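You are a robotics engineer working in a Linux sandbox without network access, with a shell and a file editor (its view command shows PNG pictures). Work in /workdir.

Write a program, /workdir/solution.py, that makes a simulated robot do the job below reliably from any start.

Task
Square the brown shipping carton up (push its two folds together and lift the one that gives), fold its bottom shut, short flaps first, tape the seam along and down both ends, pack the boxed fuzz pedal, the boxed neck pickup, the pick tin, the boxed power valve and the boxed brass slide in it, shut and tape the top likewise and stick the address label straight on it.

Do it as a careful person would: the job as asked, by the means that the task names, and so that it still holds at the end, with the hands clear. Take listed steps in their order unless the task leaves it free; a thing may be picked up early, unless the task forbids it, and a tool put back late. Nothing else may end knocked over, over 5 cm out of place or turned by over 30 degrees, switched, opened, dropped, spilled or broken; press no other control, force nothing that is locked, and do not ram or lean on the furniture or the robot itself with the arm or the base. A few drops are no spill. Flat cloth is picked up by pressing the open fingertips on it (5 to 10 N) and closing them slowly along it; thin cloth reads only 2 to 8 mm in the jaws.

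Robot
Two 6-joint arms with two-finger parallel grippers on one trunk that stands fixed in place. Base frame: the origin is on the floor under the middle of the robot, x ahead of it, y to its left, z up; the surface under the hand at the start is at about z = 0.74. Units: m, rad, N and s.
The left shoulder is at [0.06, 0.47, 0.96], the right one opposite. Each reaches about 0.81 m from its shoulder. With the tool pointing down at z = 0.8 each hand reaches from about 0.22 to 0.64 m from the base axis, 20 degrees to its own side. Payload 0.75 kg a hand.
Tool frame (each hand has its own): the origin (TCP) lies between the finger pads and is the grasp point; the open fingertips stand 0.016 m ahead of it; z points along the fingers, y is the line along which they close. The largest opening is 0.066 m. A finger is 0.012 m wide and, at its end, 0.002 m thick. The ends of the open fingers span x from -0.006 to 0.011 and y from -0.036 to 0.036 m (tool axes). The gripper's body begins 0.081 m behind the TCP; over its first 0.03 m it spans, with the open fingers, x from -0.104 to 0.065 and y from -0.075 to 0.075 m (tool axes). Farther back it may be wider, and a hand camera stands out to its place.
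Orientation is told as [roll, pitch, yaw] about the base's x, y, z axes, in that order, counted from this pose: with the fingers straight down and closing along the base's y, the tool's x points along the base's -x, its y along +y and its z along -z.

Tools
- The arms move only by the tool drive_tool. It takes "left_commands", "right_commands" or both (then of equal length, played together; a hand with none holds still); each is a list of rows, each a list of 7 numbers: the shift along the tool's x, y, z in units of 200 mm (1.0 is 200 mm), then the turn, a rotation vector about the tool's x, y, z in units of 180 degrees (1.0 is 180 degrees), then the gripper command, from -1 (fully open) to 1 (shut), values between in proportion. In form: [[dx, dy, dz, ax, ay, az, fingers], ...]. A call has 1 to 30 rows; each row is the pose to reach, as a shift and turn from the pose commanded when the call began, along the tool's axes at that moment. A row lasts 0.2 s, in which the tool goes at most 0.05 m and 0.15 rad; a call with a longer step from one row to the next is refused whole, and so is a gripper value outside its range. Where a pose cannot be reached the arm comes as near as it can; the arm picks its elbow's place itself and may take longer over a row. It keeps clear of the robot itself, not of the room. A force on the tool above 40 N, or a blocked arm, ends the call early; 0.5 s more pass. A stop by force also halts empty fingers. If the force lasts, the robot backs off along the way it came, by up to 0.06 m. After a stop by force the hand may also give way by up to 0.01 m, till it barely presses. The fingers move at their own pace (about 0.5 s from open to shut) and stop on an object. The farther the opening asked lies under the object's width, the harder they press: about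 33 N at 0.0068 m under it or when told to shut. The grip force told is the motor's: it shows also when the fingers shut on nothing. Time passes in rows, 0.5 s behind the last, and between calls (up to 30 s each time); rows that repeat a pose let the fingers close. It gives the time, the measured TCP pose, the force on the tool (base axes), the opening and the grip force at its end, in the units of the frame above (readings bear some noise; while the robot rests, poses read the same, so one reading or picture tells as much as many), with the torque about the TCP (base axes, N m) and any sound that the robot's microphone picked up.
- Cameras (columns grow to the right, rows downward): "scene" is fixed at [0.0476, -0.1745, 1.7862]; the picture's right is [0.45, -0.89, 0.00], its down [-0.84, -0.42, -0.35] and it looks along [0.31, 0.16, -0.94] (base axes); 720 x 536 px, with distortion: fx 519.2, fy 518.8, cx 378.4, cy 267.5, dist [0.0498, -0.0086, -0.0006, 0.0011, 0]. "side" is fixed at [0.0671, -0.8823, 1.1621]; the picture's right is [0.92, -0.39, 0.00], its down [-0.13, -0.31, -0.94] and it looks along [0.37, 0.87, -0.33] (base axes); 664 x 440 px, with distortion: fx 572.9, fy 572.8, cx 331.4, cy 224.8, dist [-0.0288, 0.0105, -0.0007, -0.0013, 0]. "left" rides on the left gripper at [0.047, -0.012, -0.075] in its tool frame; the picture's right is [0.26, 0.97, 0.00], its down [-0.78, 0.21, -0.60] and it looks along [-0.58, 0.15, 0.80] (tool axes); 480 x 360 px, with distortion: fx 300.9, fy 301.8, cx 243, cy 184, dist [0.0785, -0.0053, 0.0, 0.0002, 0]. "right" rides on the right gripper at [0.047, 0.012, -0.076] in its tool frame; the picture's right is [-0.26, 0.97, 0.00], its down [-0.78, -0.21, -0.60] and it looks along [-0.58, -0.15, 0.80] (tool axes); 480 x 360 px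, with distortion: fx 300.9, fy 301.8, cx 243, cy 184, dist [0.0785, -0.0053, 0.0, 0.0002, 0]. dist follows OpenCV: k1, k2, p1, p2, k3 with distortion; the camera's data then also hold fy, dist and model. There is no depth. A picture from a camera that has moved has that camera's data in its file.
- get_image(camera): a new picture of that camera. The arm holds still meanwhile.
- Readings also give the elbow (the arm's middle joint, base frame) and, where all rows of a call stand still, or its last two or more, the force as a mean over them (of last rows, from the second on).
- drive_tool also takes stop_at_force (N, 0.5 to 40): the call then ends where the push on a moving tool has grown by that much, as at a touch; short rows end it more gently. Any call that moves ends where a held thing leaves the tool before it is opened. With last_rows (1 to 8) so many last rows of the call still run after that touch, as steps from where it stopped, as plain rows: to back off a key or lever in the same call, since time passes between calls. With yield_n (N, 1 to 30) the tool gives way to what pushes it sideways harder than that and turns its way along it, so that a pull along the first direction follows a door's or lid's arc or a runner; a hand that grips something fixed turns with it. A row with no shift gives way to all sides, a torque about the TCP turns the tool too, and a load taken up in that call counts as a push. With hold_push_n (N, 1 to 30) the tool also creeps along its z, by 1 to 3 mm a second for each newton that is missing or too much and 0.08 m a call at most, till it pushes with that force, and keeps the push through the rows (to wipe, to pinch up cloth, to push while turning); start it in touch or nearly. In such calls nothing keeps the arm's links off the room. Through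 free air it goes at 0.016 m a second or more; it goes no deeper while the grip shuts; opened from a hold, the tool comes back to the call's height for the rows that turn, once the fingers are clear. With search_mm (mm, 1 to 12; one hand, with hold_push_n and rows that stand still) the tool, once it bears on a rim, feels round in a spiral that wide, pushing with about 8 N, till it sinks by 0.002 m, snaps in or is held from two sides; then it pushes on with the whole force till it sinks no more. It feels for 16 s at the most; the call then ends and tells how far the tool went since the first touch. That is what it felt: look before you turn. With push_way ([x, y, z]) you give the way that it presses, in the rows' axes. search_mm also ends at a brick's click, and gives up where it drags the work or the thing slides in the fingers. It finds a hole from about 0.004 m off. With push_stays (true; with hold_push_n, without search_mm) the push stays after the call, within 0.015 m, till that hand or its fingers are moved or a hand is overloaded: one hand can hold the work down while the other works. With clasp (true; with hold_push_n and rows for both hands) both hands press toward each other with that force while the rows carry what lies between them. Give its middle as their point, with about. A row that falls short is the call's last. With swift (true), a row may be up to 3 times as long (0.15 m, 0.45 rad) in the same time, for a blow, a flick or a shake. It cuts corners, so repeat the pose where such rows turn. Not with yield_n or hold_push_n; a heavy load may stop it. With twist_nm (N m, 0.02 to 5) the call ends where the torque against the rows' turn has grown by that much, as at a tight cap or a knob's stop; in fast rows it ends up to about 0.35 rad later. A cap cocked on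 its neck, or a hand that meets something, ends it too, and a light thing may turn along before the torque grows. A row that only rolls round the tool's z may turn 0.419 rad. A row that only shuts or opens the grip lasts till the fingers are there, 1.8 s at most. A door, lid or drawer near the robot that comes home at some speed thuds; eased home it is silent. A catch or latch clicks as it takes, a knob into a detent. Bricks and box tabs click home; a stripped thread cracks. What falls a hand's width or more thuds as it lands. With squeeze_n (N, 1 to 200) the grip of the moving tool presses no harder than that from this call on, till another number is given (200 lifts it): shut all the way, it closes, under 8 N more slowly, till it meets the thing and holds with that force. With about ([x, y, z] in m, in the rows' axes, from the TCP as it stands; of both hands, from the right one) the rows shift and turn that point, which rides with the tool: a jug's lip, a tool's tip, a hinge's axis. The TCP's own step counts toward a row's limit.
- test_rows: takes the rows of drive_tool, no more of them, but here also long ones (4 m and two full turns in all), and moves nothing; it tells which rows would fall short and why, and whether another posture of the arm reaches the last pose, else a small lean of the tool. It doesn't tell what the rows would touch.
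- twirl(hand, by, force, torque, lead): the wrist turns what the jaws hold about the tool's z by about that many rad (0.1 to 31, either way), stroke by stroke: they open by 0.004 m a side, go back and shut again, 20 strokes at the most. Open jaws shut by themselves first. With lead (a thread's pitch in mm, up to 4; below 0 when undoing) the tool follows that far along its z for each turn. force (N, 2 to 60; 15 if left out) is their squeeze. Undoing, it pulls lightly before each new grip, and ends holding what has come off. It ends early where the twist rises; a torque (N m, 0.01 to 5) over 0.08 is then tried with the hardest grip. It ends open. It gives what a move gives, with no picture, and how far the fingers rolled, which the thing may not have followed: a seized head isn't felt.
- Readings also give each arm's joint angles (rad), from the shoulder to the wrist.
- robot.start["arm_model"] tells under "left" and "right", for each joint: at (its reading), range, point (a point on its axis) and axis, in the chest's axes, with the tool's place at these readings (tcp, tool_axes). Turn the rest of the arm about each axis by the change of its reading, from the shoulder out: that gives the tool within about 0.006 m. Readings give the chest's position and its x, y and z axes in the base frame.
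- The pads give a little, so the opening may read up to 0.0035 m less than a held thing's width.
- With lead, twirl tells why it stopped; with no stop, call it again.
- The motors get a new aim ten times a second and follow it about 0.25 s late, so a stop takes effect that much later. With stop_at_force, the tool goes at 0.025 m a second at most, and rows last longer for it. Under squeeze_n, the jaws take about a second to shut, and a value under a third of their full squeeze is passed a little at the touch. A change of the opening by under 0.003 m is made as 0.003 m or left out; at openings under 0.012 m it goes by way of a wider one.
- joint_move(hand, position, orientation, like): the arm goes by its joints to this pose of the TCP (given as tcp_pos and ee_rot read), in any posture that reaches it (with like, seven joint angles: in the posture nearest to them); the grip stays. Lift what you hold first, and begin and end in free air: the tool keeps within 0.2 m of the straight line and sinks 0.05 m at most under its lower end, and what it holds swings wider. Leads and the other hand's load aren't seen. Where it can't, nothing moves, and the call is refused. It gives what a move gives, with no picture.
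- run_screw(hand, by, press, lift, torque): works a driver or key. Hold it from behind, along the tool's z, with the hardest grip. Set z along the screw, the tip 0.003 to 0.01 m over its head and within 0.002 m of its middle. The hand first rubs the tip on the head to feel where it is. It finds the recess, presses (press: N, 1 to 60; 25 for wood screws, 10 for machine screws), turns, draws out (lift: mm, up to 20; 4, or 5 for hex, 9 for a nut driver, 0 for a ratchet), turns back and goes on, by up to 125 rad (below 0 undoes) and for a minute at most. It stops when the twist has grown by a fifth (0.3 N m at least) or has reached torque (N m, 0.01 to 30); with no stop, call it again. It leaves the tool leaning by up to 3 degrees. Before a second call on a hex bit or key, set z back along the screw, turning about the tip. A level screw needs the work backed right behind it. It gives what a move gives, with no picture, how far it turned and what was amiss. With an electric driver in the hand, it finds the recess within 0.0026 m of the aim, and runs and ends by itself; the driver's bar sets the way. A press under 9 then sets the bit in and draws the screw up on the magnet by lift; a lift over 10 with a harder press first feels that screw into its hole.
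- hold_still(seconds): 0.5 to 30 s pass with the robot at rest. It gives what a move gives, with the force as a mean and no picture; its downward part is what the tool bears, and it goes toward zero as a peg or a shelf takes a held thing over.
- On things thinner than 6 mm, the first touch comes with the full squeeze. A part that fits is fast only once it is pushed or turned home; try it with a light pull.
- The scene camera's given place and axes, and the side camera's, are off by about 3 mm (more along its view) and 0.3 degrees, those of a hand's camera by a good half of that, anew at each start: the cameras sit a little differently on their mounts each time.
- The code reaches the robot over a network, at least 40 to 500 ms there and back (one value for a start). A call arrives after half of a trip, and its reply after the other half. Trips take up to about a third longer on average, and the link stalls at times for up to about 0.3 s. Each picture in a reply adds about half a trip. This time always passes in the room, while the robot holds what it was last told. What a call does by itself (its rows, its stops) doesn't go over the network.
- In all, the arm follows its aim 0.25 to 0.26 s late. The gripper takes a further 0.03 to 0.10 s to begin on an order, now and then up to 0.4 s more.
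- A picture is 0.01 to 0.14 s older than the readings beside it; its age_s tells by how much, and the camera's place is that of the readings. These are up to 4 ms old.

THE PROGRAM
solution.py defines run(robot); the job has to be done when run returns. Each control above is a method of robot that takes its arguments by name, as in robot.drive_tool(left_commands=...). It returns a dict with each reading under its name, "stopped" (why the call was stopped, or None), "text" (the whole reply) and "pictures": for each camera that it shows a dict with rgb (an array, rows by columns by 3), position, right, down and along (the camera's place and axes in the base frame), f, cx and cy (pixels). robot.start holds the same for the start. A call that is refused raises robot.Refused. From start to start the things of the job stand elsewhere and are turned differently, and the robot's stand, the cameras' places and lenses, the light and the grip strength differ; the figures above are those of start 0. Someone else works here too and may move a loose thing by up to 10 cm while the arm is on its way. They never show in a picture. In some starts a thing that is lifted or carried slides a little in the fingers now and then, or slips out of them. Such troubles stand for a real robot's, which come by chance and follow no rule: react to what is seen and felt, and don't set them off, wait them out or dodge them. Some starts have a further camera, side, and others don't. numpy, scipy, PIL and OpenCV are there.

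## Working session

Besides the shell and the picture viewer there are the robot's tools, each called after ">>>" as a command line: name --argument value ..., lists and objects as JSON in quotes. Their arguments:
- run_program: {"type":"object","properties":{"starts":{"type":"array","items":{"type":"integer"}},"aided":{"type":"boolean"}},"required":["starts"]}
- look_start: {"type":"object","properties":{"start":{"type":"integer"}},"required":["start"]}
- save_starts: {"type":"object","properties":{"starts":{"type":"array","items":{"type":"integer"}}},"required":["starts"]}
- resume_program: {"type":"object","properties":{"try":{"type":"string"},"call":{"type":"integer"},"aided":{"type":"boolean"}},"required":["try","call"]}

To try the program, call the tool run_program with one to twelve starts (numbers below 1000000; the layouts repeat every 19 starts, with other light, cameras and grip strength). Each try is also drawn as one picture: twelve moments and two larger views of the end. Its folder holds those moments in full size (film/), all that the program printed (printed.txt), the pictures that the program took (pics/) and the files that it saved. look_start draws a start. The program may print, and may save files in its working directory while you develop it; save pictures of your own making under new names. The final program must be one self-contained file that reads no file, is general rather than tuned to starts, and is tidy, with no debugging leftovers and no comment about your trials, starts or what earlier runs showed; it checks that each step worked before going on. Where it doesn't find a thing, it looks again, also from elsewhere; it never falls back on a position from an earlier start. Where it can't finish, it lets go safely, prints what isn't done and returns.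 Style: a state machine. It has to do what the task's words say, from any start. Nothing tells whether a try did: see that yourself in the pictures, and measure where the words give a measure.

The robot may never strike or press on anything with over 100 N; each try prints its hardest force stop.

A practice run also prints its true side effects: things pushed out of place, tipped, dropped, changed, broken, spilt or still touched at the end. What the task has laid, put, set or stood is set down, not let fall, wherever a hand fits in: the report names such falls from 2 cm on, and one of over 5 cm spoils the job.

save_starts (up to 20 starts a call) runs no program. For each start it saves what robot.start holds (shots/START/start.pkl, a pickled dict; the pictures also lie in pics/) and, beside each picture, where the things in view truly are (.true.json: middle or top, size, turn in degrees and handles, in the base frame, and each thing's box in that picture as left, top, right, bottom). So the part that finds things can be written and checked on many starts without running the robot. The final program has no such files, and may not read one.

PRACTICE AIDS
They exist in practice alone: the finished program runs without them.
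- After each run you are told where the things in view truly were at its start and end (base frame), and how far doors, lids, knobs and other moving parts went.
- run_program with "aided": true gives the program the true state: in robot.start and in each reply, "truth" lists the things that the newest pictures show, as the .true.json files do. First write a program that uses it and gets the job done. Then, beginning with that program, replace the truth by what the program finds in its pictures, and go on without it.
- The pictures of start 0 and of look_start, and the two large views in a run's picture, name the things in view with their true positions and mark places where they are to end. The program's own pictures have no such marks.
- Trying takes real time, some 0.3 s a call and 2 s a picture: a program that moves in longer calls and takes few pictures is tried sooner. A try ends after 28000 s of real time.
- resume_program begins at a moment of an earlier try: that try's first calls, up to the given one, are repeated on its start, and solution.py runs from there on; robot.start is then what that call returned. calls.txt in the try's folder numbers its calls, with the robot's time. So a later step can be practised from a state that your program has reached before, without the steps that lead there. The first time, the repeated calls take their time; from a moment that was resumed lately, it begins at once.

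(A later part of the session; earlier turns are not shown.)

```bash
cd /workdir && ls && cat exp/t10.py && wc -l src/*.py exp/k.py exp/dbg.py
```

```text
an1.py
an2.py
an3.py
an4.py
build.py
cal1.pkl
cal11.pkl
crop.py
dry.py
exp
f2.pkl
g2.pkl
kin.py
last.sh
lib.py
mont.py
off.py
pics
runs
s1.pkl
shots
solution.py
src
start0
t1.pkl
t1.py
t2.py
t3.py
t4.py
t8a.pkl
tools.py
v
def leaning(toward,lean,closing):
    return tool(vec(0,0,0),-Z*np.cos(lean)-toward*np.sin(lean),closing,TIP)
def touching(P,point,normal,g=0):
    half=vec(.006,.002+g/2,0)
    return shifted(P,point-apply(P,Z*TIP)+normal*(np.abs(normal@P[:3,:3])@half))
def on_flap(P,hinge,out,phi,r,lift=0):
    n=out*np.cos(phi)+Z*np.sin(phi)
    return touching(P,hinge+r*(Z*np.cos(phi)-out*np.sin(phi))+n*(.002+lift),n)
def both(b,*P,**k): return b.line([p[0] for p in P],[p[1] for p in P],**k)
def true_stand(b,rim):
    T=truth(b.robot.get_image(camera='scene'));T.update(truth(b.robot.get_image(camera='side')))
    c=T['c'];yaw=c['yaw']*DEG;w=[o['now'] for k,o in T.items() if k in('c left wall','c right wall')];rack=(w[0]-90)*DEG if w else 0
    n=rot(Z*yaw)@vec(-np.sin(-rack),np.cos(rack),0)*1;p=np.array(c['centre'])+.072*rot(Z*yaw)@vec(-np.sin(rack),np.cos(rack),0)
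    return flat_frame(p[0],p[1],rim,yaw+np.pi/2-rack/2*0)
ROLLER=vec(.1415,-.049,0)
HOLD=tool(vec(-.034,-.018,-.024),vec(np.sin(5*DEG),0,-np.cos(5*DEG)),-Y,TIP)
def gun_pose(roller,h,th):
    H=rot(Z*h)@X;D=np.cross(Z,H);x=-Z*np.sin(th)-D*np.cos(th)
    R=np.column_stack([x,np.cross(-H,x),-H]);return frame(roller-R@ROLLER,R)
def gun(b,cams=('side',)):
    for c in cams:
        b.look(c);g=truth(b.seen).get('red tape gun')
        if g and c==cams[0]:
            E=b.right.pose@inv(HOLD);print('    gun',g['centre'],g['yaw'],g['tilt'],g['foot_top_z'],g['handles'][0],'| hand',E[:3,3],round(np.arccos(E[2,2])/DEG),apply(E,(-.093,-.0175,0)),'tq',b.reply['right_ft_torque'],b.right.opening)
        for k,o in truth(b.seen).items():
            if 'tape' in k and k!='red tape gun': print('    ',o)
def run(robot):
    b,e=load_state(robot)
    S=true_stand(b,.912);f,a=S[:3,0],S[:3,1]
    def F(phi,lift=0,r=.055): return [on_flap(leaning(s*a,30*DEG,a),apply(S,(.008,s*.102,-.004)),s*a,phi*DEG,r,lift) for s in(1,-1)]
    b.line(shifted(b.left.aim,Z*.15+a*.05),shifted(b.right.aim,Z*.15-a*.05),free=True)
    b.swing(*[shifted(p,Z*.05) for p in F(0,.08)],grips=dict(left=1,right=1))
    both(b,F(0,.03),free=True);b.settle()
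    both(b,*[F(p,0,.055-.015*p/120) for p in range(0,121,15)],speed=.08,pushes=dict(left=-Z*3,right=-Z*3))
    b.line([F(90,.002,.045)[0],F(55,.02,.05)[0]],F(105,0,.042)[1],speed=.12,pushes=dict(right=-Z*3));peek(b,'held')
    S=true_stand(b,.912);f,a=S[:3,0],S[:3,1]
    def I(psi,z,back=0):
        P=touching(leaning(a,35*DEG,-f),apply(S,(-.072,.068,z)),Z);return turned(P,a*psi*DEG,apply(S,(-.072,0,-.002)))@frame((0,0,-back))
    def K(phi,lift=0,y=-.05): return touching(leaning(-a,30*DEG,f),apply(S,(-.072+.068*np.sin(phi*DEG)-.002,y,.058*np.cos(phi*DEG)+.002+lift)),Z)
    g=grip_for
    b.line(left=[shifted(F(55,.02,.05)[0],a*.06),shifted(I(0,.05),a*.07),I(0,.045)],grips=dict(left=g(.03)),free=True);b.settle(sides=['left'])
    down=dict(left=-Z*4)
    b.line(left=I(0,-.007),speed=.06,pushes=down);peek(b,'down')
    b.line(left=[I(12,-.007),I(25,-.007)],speed=.08,grips=dict(left=[g(.02),g(.014)]),pushes=down);peek(b,'25')
    b.line(left=I(27,-.006),rows=5,grips=dict(left=1),pushes=down,squeeze_n=20);peek(b,'pinch')
    b.line(left=[I(40,-.006),I(52,-.006)],speed=.08,pushes=down);peek(b,'52');save_state(b,'t10a',S)
    b.line(right=[F(90,.01,.042)[1],shifted(F(90,.07,.042)[1],-a*.03),K(48,.05,-.1),K(48,.035)],grips=dict(right=g(.028)),free=True);b.settle(sides=['right'])
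    b.line(right=K(48,.003),speed=.05);peek(b,'over')
    b.line(right=K(50),rows=4,grips=dict(right=g(.014)),pushes=dict(right=-Z*4));peek(b,'fork')
    b.line(left=I(50,-.006)@frame((0,.006,0)),rows=4,grips=dict(left=g(.02)));peek(b,'open')
    b.line(left=I(50,-.006,.09)@frame((0,.003,0)),speed=.06);peek(b,'out')
    b.line(right=[K(p) for p in(60,70,80,92)],speed=.06,pushes=dict(right=-Z*8));peek(b,'A90');save_state(b,'t10b',S)
    b.line(right=[K(75),K(60),K(45),K(45,.04)],speed=.08,free=True);peek(b,'off');save_state(b,'t10c',S)
   96 src/a_geom.py
  251 src/b_arm.py
   76 src/c_view.py
   89 src/d_calib.py
   26 exp/k.py
   57 exp/dbg.py
  595 total
```

```bash
cd /workdir && cat src/a_geom.py src/b_arm.py
```

```text
import itertools
import re

import cv2
import numpy as np
from scipy.ndimage import map_coordinates
from scipy.optimize import least_squares
from scipy.spatial.transform import Rotation

TABLE = 0.74
X, Y, Z = np.eye(3)
DEG = np.pi / 180
SIDES = ("left", "right")


class Trouble(Exception):
    """A step did not work out."""


# ---------------------------------------------------------------- geometry

def vec(*values):
    return np.array(values, float)


def unit(v):
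    return np.asarray(v, float) / np.linalg.norm(v, axis=-1, keepdims=True)


def norm(v):
    return float(np.linalg.norm(v))


def wrap(angle, period=2 * np.pi):
    return (angle + period / 2) % period - period / 2


def rot(v):
    angle = norm(v)
    if angle < 1e-12:
        return np.eye(3)
    x, y, z = np.asarray(v) / angle
    k = np.array([[0, -z, y], [z, 0, -x], [-y, x, 0]])
    return np.eye(3) + np.sin(angle) * k + (1 - np.cos(angle)) * k @ k


def rotvec(matrix):
    return Rotation.from_matrix(matrix).as_rotvec()


def frame(origin=(0, 0, 0), axes=np.eye(3)):
    pose = np.eye(4)
    pose[:3, :3], pose[:3, 3] = axes, origin
    return pose


def flat_frame(x, y, z, yaw):
    return frame((x, y, z), rot(Z * yaw))


def yaw_of(pose):
    return np.arctan2(pose[1, 0], pose[0, 0])


def inv(pose):
    return frame(-pose[:3, :3].T @ pose[:3, 3], pose[:3, :3].T)


def apply(pose, points):
    return np.asarray(points, float) @ pose[:3, :3].T + pose[:3, 3]


def shifted(pose, by):
    return frame(by) @ pose


def turned(pose, by, about):
    return frame(about - rot(by) @ about, rot(by)) @ pose


def blend(a, b, t):
    turn = rotvec(b[:3, :3] @ a[:3, :3].T)
    return frame(a[:3, 3] + t * (b[:3, 3] - a[:3, 3]), rot(turn * t) @ a[:3, :3])


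def gap(a, b):
    """Distance and angle between two poses."""
    return norm(a[:3, 3] - b[:3, 3]), norm(rotvec(a[:3, :3].T @ b[:3, :3]))


def tool(point, along, closing, ahead=0.0):
    """The tool pose that has the place `ahead` of the TCP at `point`."""
    z = unit(along)
    y = unit(closing - z * np.dot(closing, z))
    return frame(point - z * ahead, np.column_stack([np.cross(y, z), y, z]))


# ---------------------------------------------------------------- arms

JOINTS = [0, 1, 3, 4, 5, 6]
TIP = 0.016
OPENING = 0.066
REACH = 0.578
STIFFNESS = vec(80, 215, 215, 62, 250, 14)


def camera_pose(picture):
    axes = np.column_stack([picture["right"], picture["down"], picture["along"]])
    return frame(picture["position"], Rotation.from_matrix(axes).as_matrix())


class Arm:
    """Kinematics of one arm, with the correction from its readings to its true pose."""

    def __init__(self, start, side):
        model = start["arm_model"][side]
        chest = np.array(start["chest position"])
        self.side = side
        self.sign = 1 if side == "left" else -1
        self.home = np.array(model["at"])[JOINTS]
        self.limits = np.array(model["range"])[JOINTS]
        self.points = np.array(model["point"])[JOINTS] + chest
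        self.axes = unit(np.array(model["axis"])[JOINTS])
        axes = Rotation.from_matrix(np.array(model["tool_axes"]).T).as_matrix()
        self.tcp = frame(np.array(model["tcp"]) + chest, axes)
        self.offset = np.zeros(6)
        self.mount = np.eye(4)
        self.grip = -1.0
        self.read(start)
        self.resync()
        self.camera = inv(self.reading) @ camera_pose(start["pictures"][side])

    def read(self, reply):
        turn = Rotation.from_euler("xyz", reply[self.side + "_ee_rot"]).as_matrix()
        self.reading = frame(reply[self.side + "_tcp_pos"], turn @ np.diag([-1.0, 1, -1]))
        self.q = self.solve(self.reading, np.array(reply[self.side + "_joint angles"])[JOINTS])[0]
        self.force = np.array(reply[self.side + "_ft_force"])
        self.opening = reply[self.side + "_finger_gap"]

    def resync(self):
        self.command, self.aim_q = self.reading.copy(), self.q + self.offset
        self.rubbing, self.push = np.zeros(6), np.zeros(3)

    def ordered(self, q, rubbing, push):
        """The pose to order so that the soft, rubbing joints come to q with the fingertips pushing."""
        now, places, axes = self.chain(q - self.offset)
        radius = norm(((now[:3, 3] + places[4]) / 2 - self.points[1])[:2])
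        trail = rubbing * vec(0.0045, 0.024 * radius, 0.007, 0.003, 0.003, 0.006)
        return self.forward(q - self.offset + trail + np.cross(axes, apply(now, Z * TIP) - places) @ push / STIFFNESS)

    def learn(self, share):
        """In free air, what is left between aim and pose is an error in the tracked command."""
        miss = self.reading @ inv(self.forward(self.aim_q - self.offset))
        self.command = blend(self.command, miss @ self.command, share)

    def chain(self, q):
        """Tool pose, joint places and joint axes at the angles q."""
        turn, shift, places, axes = np.eye(3), np.zeros(3), [], []
        for point, axis, angle in zip(self.points, self.axes, q - self.home):
            places.append(turn @ point + shift)
            axes.append(turn @ axis)
            step = rot(axes[-1] * angle)
            turn, shift = step @ turn, step @ (shift - places[-1]) + places[-1]
        return frame(shift, turn) @ self.tcp, np.array(places), np.array(axes)

    def forward(self, q):
        return self.chain(q)[0]

    def solve(self, pose, q):
        """The joint angles near q for a tool pose, and the error that is left."""
        for _ in range(40):
            now, places, axes = self.chain(q)
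            error = np.r_[pose[:3, 3] - now[:3, 3], 0.2 * rotvec(pose[:3, :3] @ now[:3, :3].T)]
            if norm(error) < 2e-5:
                break
            jac = np.vstack([np.cross(axes, now[:3, 3] - places).T, 0.2 * axes.T])
            step = np.linalg.solve(jac.T @ jac + 1e-5 * np.eye(6), jac.T @ error)
            q = q + step * min(1, 0.4 / np.abs(step).max())
        return q, norm(error)

    def slack(self, q):
        """How far (rad) a posture is from the joints' ends and from a stretched elbow."""
        q = q - self.offset
        stretch = 6 * (REACH - norm(self.chain(q)[1][4] - self.points[1]))
        return min((q - self.limits[:, 0]).min() - 0.04, (self.limits[:, 1] - q).min() - 0.04, stretch)

    def posture(self, pose, wrist_bend=1):
        """The elbow-up posture for a tool pose, with the wrist bent down (1) or up (-1)."""
        wrist = apply(pose, (0, 0, -0.2)) - self.points[1]
        heading = np.arctan2(wrist[1], wrist[0]) * self.axes[0, 2]
        distance = min(norm(wrist), 0.6)
        half = np.arccos(distance / 0.606)
        rise = np.arctan2(wrist[2], norm(wrist[:2]))
        q = vec(heading, 1.374 - rise - half, 2 * half + 0.197, 0, 0, 0)
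        now, _, axes = self.chain(q)
        forearm = now[:3, 2]
        bend = wrist_bend * np.cross(forearm, pose[:3, 2])
        q[4] = wrist_bend * np.arctan2(norm(bend), forearm @ pose[:3, 2])
        q[3] = np.arctan2(axes[3] @ np.cross(axes[4], bend), axes[4] @ bend)
        now, _, axes = self.chain(q)
        q[5] = np.arctan2(axes[5] @ np.cross(now[:3, 1], pose[:3, 1]), now[:3, 1] @ pose[:3, 1])
        q, error = self.solve(pose, q)
        return q if error < 1e-3 else None

    @property
    def pose(self):
        return self.forward(self.q + self.offset)

    @property
    def aim(self):
        return self.forward(self.aim_q)


def grip_for(opening):
    return float(np.clip(1 - 2 * opening / OPENING, -1, 1))


class Body:
    """Moves both arms along paths given in true poses, and takes pictures."""

    def __init__(self, robot):
        self.robot = robot
        self.left, self.right = (Arm(robot.start, side) for side in SIDES)
        self.arms = {"left": self.left, "right": self.right}
        self.scene_fix = np.eye(4)
        self.reply = robot.start

    def take(self, reply):
        self.reply = reply
        for arm in self.arms.values():
            arm.read(reply)
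        return reply

    def play(self, tracks, free=False, pushes=None, holding=False, **options):
        """Runs one list of (joint angles, grip) per arm. Returns why it stopped, or None."""
        count = max(len(track) for track in tracks.values())
        plans = {}
        for side, track in tracks.items():
            arm = self.arms[side]
            q, rubbing, plans[side] = arm.aim_q, arm.rubbing, []
            ramp = np.zeros((count, 3))
            if pushes and side in pushes:
                ramp = np.linspace(arm.push, pushes[side], count + 1)[1:]
            for (goal, grip), push in zip(track + track[-1:] * count, ramp):
                q, rubbing = goal, np.clip(rubbing + (goal - q) / 0.001, -1, 1)
                plans[side].append((arm.ordered(q, rubbing, push), grip, q, rubbing, push))
        k = 0
        while k < len(plans[side]):
            before = {s: plan[k - 1][0] if k else self.arms[s].command for s, plan in plans.items()}
            if any(d > 0.049 or a > 0.147 for d, a in (gap(before[s], plans[s][k][0]) for s in plans)):
                for side, plan in plans.items():
                    plan.insert(k, (blend(before[side], plan[k][0], 0.5), *plan[k][1:]))
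            else:
                k += 1
        first = 0
        while first < k:
            rows = {}
            for side, plan in plans.items():
                arm, part = self.arms[side], plan[first:first + 30]
                steps = [(inv(arm.command) @ pose, grip) for pose, grip, *_ in part]
                rows[side + "_commands"] = [
                    [float(v) for v in (*(step[:3, 3] / 0.2), *(rotvec(step[:3, :3]) / np.pi), grip)]
                    for step, grip in steps]
                arm.command, arm.grip, arm.aim_q, arm.rubbing, arm.push = part[-1]
            reply = self.take(self.robot.drive_tool(**rows, **options))
            short = [key for key in reply if "out of reach" in key or "short" in key]
            for side in plans:
                if reply["stopped"] or any(side in key for key in short):
                    self.arms[side].resync()
            let_go = re.search(r"row (\d+).*held thing left", reply["stopped"] or "")
            if let_go and not holding:
                first += int(let_go[1]) - 1
                rest = {side: [(q, grip) for _, grip, q, *_ in plan[first:]] for side, plan in plans.items()}
                return self.play(rest, free, pushes, **options)
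            if reply["stopped"] or short:
                return reply["stopped"] or short[0]
            first += 30
        if free:
            for side in plans:
                self.arms[side].learn(0.6)
        return None

    def settle(self, within=0.001, tries=3, sides=SIDES):
        """Brings hands in free air closer to their aims."""
        for _ in range(tries):
            tracks = {}
            for side in sides:
                arm = self.arms[side]
                if norm(apply(arm.pose, Z * TIP) - apply(arm.aim, Z * TIP)) > within:
                    tracks[side] = [(arm.aim_q, arm.grip)]
                    arm.aim_q = arm.q + arm.offset
            if tracks:
                self.play(tracks, free=True)

    def line(self, left=None, right=None, speed=0.15, grips=None, rows=1, **options):
        """Takes the hands in step through poses, on straight lines."""
        paths = {side: [self.arms[side].aim] + (path if isinstance(path, list) else [path])
                 for side, path in zip(SIDES, (left, right)) if path is not None}
        legs = max(len(path) for path in paths.values()) - 1
        paths = {s: p + p[-1:] * (legs + 1 - len(p)) for s, p in paths.items()}
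        lengths = [max(max(d / (0.2 * speed), a / min(0.13, speed), 1e-6)
                       for d, a in (gap(p[k], p[k + 1]) for p in paths.values())) for k in range(legs)]
        marks = np.r_[0, np.cumsum(lengths)]
        times = np.interp(np.linspace(0, marks[-1], max(rows, int(marks[-1]) + 1) + 1)[1:], marks, np.arange(legs + 1))
        tracks = {}
        for side, path in paths.items():
            arm = self.arms[side]
            q, tracks[side] = arm.aim_q, []
            grip = (grips or {}).get(side, arm.grip)
            grip = [arm.grip] + grip if isinstance(grip, list) else [grip]
            for t in times:
                k = min(int(t), legs - 1)
                q, error = arm.solve(blend(path[k], path[k + 1], t - k), q)
                if error > 1e-3 or arm.slack(q) < -0.035:
                    raise Trouble(f"the {side} hand cannot reach along its way")
                tracks[side].append((q, float(np.interp(t, np.arange(len(grip)), grip))))
        return self.play(tracks, **options)

    def swing(self, left=None, right=None, grips=None):
        """Takes the hands through poses in free air, by their joints."""
        tracks = {}
        for side, path in zip(SIDES, (left, right)):
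            if path is None:
                continue
            arm = self.arms[side]
            q, tracks[side] = arm.aim_q, []
            for pose in path if isinstance(path, list) else [path]:
                goal = pose if pose.ndim == 1 else arm.posture(pose)
                if goal is None or arm.slack(goal) < -0.035:
                    raise Trouble(f"the {side} hand cannot reach its goal")
                fine = [arm.forward(q + (goal - q) * t) for t in np.linspace(0, 1, 21)]
                size = np.array([gap(a, b) for a, b in zip(fine, fine[1:])]) / (0.046, 0.138)
                count = int(max(20 * size.max(), np.abs(goal - q).max() / 0.2)) + 1
                tracks[side] += [(q + (goal - q) * (k + 1) / count, (grips or {}).get(side, arm.grip))
                                 for k in range(count)]
                q = goal
        return self.play(tracks, free=True)

    def fingers(self, rows=1, **openings):
        """Sets the openings of the hands named, where they stand."""
        options = {"squeeze_n": openings.pop("squeeze")} if "squeeze" in openings else {}
        return self.play({side: [(self.arms[side].aim_q, grip_for(opening))] * rows
                          for side, opening in openings.items()}, **options)

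    def look(self, camera):
        return View(self.robot.get_image(camera=camera)["pictures"][camera], camera, self)
```

>>> resume_program --try "035_start11" --call 62 --aided true

```text
start 11: the program ran to its end; ended at 107 s after 39 calls; force stops 0; side effects: none; picture: runs/051_start11/film.png
truly, at the start (base frame, m): brown shipping carton middle [0.384, 0.023, 0.742], turned -85.0 degrees; boxed fuzz pedal middle [0.515, 0.307, 0.768], turned -88.0 degrees; brown shipping carton inside top [0.339, 0.019, 0.813], turned -85.0 degrees; boxed neck pickup middle [0.432, 0.312, 0.759], turned -93.0 degrees; pick tin middle [0.35, 0.322, 0.754], turned -85.0 degrees; boxed power valve middle [0.495, 0.209, 0.762], turned 1.0 degrees; boxed brass slide middle [0.365, 0.22, 0.759], turned -4.0 degrees; address label middle [0.362, -0.45, 0.815], turned -90.0 degrees; brown shipping carton back bottom flap middle [0.309, -0.124, 0.751], turned to 0.0 degrees (shut 90.0, open 0.0); order tray middle [0.43, 0.272, 0.746], turned -90.0 degrees; brown shipping carton right bottom flap middle [0.316, -0.153, 0.744], turned to -0.0 degrees (shut 90.0, open 0.0); brown shipping carton front bottom flap middle [0.298, 0.016, 0.742], turned to 0.0 degrees (shut 90.0, open 0.0); brown shipping carton back wall middle [0.395, -0.117, 0.751], turned to 178.0 degrees (shut 90.0, open 0.0); brown shipping carton left bottom flap middle [0.299, 0.046, 0.748], turned to 0.0 degrees (shut 90.0, open 0.0); brown shipping carton left wall middle [0.381, 0.053, 0.748], turned to 2.0 degrees (shut 90.0, open 0.0); brown shipping carton left top flap middle [0.463, 0.06, 0.748], turned to 0.0 degrees (shut 90.0, open 0.0)
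truly, at the end (base frame, m): brown shipping carton middle [0.308, -0.07, 0.861], turned -84.0 degrees; boxed fuzz pedal middle [0.515, 0.307, 0.768], turned -88.0 degrees; brown shipping carton inside top [0.379, -0.063, 0.906], turned -84.0 degrees; boxed neck pickup middle [0.432, 0.312, 0.759], turned -93.0 degrees; pick tin middle [0.35, 0.322, 0.754], turned -85.0 degrees; boxed power valve middle [0.495, 0.209, 0.762], turned 1.0 degrees; boxed brass slide middle [0.365, 0.22, 0.759], turned -4.0 degrees; address label middle [0.362, -0.45, 0.815], turned -90.0 degrees; brown shipping carton left bottom flap middle [0.372, 0.0, 0.909], turned to 88.4 degrees (shut 90.0, open 0.0); brown shipping carton front bottom flap middle [0.332, -0.067, 0.938], turned to 42.8 degrees (shut 90.0, open 0.0); brown shipping carton right bottom flap middle [0.388, -0.132, 0.912], turned to 83.2 degrees (shut 90.0, open 0.0); brown shipping carton left wall middle [0.37, 0.035, 0.861], turned to 87.2 degrees (shut 90.0, open 0.0); brown shipping carton back bottom flap middle [0.452, -0.062, 0.948], turned to -1.4 degrees (shut 90.0, open 0.0); brown shipping carton right wall middle [0.39, -0.167, 0.861], turned to 87.2 degrees (shut 90.0, open 0.0); brown shipping carton back wall middle [0.452, -0.062, 0.861], turned to 92.8 degrees (shut 90.0, open 0.0); brown shipping carton left top flap middle [0.37, 0.035, 0.779], turned to 0.0 degrees (shut 90.0, open 0.0)
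truly, parts that move: brown shipping carton back bottom flap turns from 90 (shut) to 0 (open) degrees: 0 at the start, -1.5 to 0 on the way, -1.4 at the end; brown shipping carton right bottom flap turns from 90 (shut) to 0 (open) degrees: -0 at the start, -0 to 115.3 on the way, 83.2 at the end; brown shipping carton front bottom flap turns from 90 (shut) to 0 (open) degrees: 0 at the start, -1.4 to 90.3 on the way, 42.8 at the end; brown shipping carton back wall turns from 90 (shut) to 0 (open) degrees: 178 at the start, 92.5 to 178 on the way, 92.8 at the end; brown shipping carton left bottom flap turns from 90 (shut) to 0 (open) degrees: 0 at the start, 0 to 112.3 on the way, 88.4 at the end; brown shipping carton left wall turns from 90 (shut) to 0 (open) degrees: 2 at the start, 2 to 87.5 on the way, 87.2 at the end; brown shipping carton left top flap turns from 90 (shut) to 0 (open) degrees: 0 at the start, 0 to 0 on the way, 0 at the end; brown shipping carton right wall turns from 90 (shut) to 0 (open) degrees: 86.8 at the start, 86.8 to 87.5 on the way, 87.2 at the end
held t 78.0   | l tip [0.388 0.007 0.952] F [ 0.3 -0.4 -2.2] | r tip [ 0.395 -0.131  0.898] F [-0.4 -1.1 -0.9]
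     backB=-2 backW=93 frontB=-1 leftB=56 leftW=87 rightB=107 rightW=87 | ([0.306, -0.071, 0.861], -85.0, 90)
down t 86.3   | l tip [ 0.299 -0.009  0.908] F [ 2.2 -3.   4.6] | r tip [ 0.395 -0.13   0.899] F [ 0.6 -0.1  2.1]
     backB=-2 backW=93 frontB=-1 leftB=92 leftW=87 rightB=104 rightW=87 | ([0.307, -0.07, 0.861], -85.0, 90)
25 t 88.2   | l tip [ 0.3   -0.008  0.912] F [-3.5  6.2  6.6] | r tip [ 0.394 -0.129  0.9  ] F [ 0.4 -0.2  0.8]
     backB=-2 backW=93 frontB=14 leftB=93 leftW=87 rightB=103 rightW=87 | ([0.305, -0.071, 0.861], -84.0, 90)
pinch t 89.9   | l tip [ 0.301 -0.008  0.911] F [-2.4  0.8  4.6] | r tip [ 0.395 -0.129  0.9  ] F [-0.3  0.5  0.7]
     backB=-1 backW=92 frontB=22 leftB=88 leftW=88 rightB=103 rightW=88 | ([0.305, -0.071, 0.861], -84.0, 90)
52 t 91.9   | l tip [ 0.302 -0.008  0.911] F [-3.6  3.2  5. ] | r tip [ 0.395 -0.129  0.901] F [ 0.7 -0.9  1. ]
     backB=-1 backW=92 frontB=49 leftB=89 leftW=88 rightB=102 rightW=88 | ([0.305, -0.071, 0.861], -84.0, 90)
STATE t10a t 91.9
over t 98.2   | l tip [ 0.302 -0.008  0.911] F [-1.9  2.2  4.9] | r tip [ 0.36  -0.121  0.959] F [0.  0.9 2.4]
     backB=-1 backW=93 frontB=50 leftB=90 leftW=87 rightB=84 rightW=87 | ([0.304, -0.071, 0.861], -85.0, 90)
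fork t 99.6   | l tip [ 0.302 -0.008  0.911] F [-0.7  2.6  5.7] | r tip [ 0.361 -0.121  0.95 ] F [-0.1  0.3  3.7]
     backB=-1 backW=93 frontB=51 leftB=90 leftW=87 rightB=85 rightW=87 | ([0.304, -0.071, 0.861], -85.0, 90)
open t 101.1   | l tip [ 0.3   -0.008  0.916] F [ 7.  -6.8 -1. ] | r tip [ 0.36 -0.12  0.95] F [0.  1.  4.8]
     backB=-1 backW=93 frontB=48 leftB=91 leftW=87 rightB=84 rightW=87 | ([0.308, -0.07, 0.861], -85.0, 90)
out t 103.4   | l tip [0.349 0.049 0.958] F [ 0.3 -0.7 -2.2] | r tip [ 0.36 -0.12  0.95] F [-2.   0.3  3.9]
     backB=-1 backW=93 frontB=48 leftB=90 leftW=87 rightB=84 rightW=87 | ([0.308, -0.07, 0.861], -85.0, 90)
A90 t 104.9   | l tip [0.349 0.049 0.959] F [-0.3 -0.7 -2.3] | r tip [ 0.376 -0.118  0.913] F [-0.3 -0.8 11.8]
     backB=-1 backW=93 frontB=90 leftB=90 leftW=87 rightB=90 rightW=87 | ([0.308, -0.07, 0.861], -85.0, 90)
STATE t10b t 104.9
off t 106.8   | l tip [0.349 0.049 0.959] F [-0.2 -1.  -2.8] | r tip [ 0.356 -0.12   0.996] F [-0.2 -0.1 -2.8]
     backB=-1 backW=93 frontB=43 leftB=88 leftW=87 rightB=83 rightW=87 | ([0.308, -0.07, 0.861], -84.0, 90)
STATE t10c t 106.8
```

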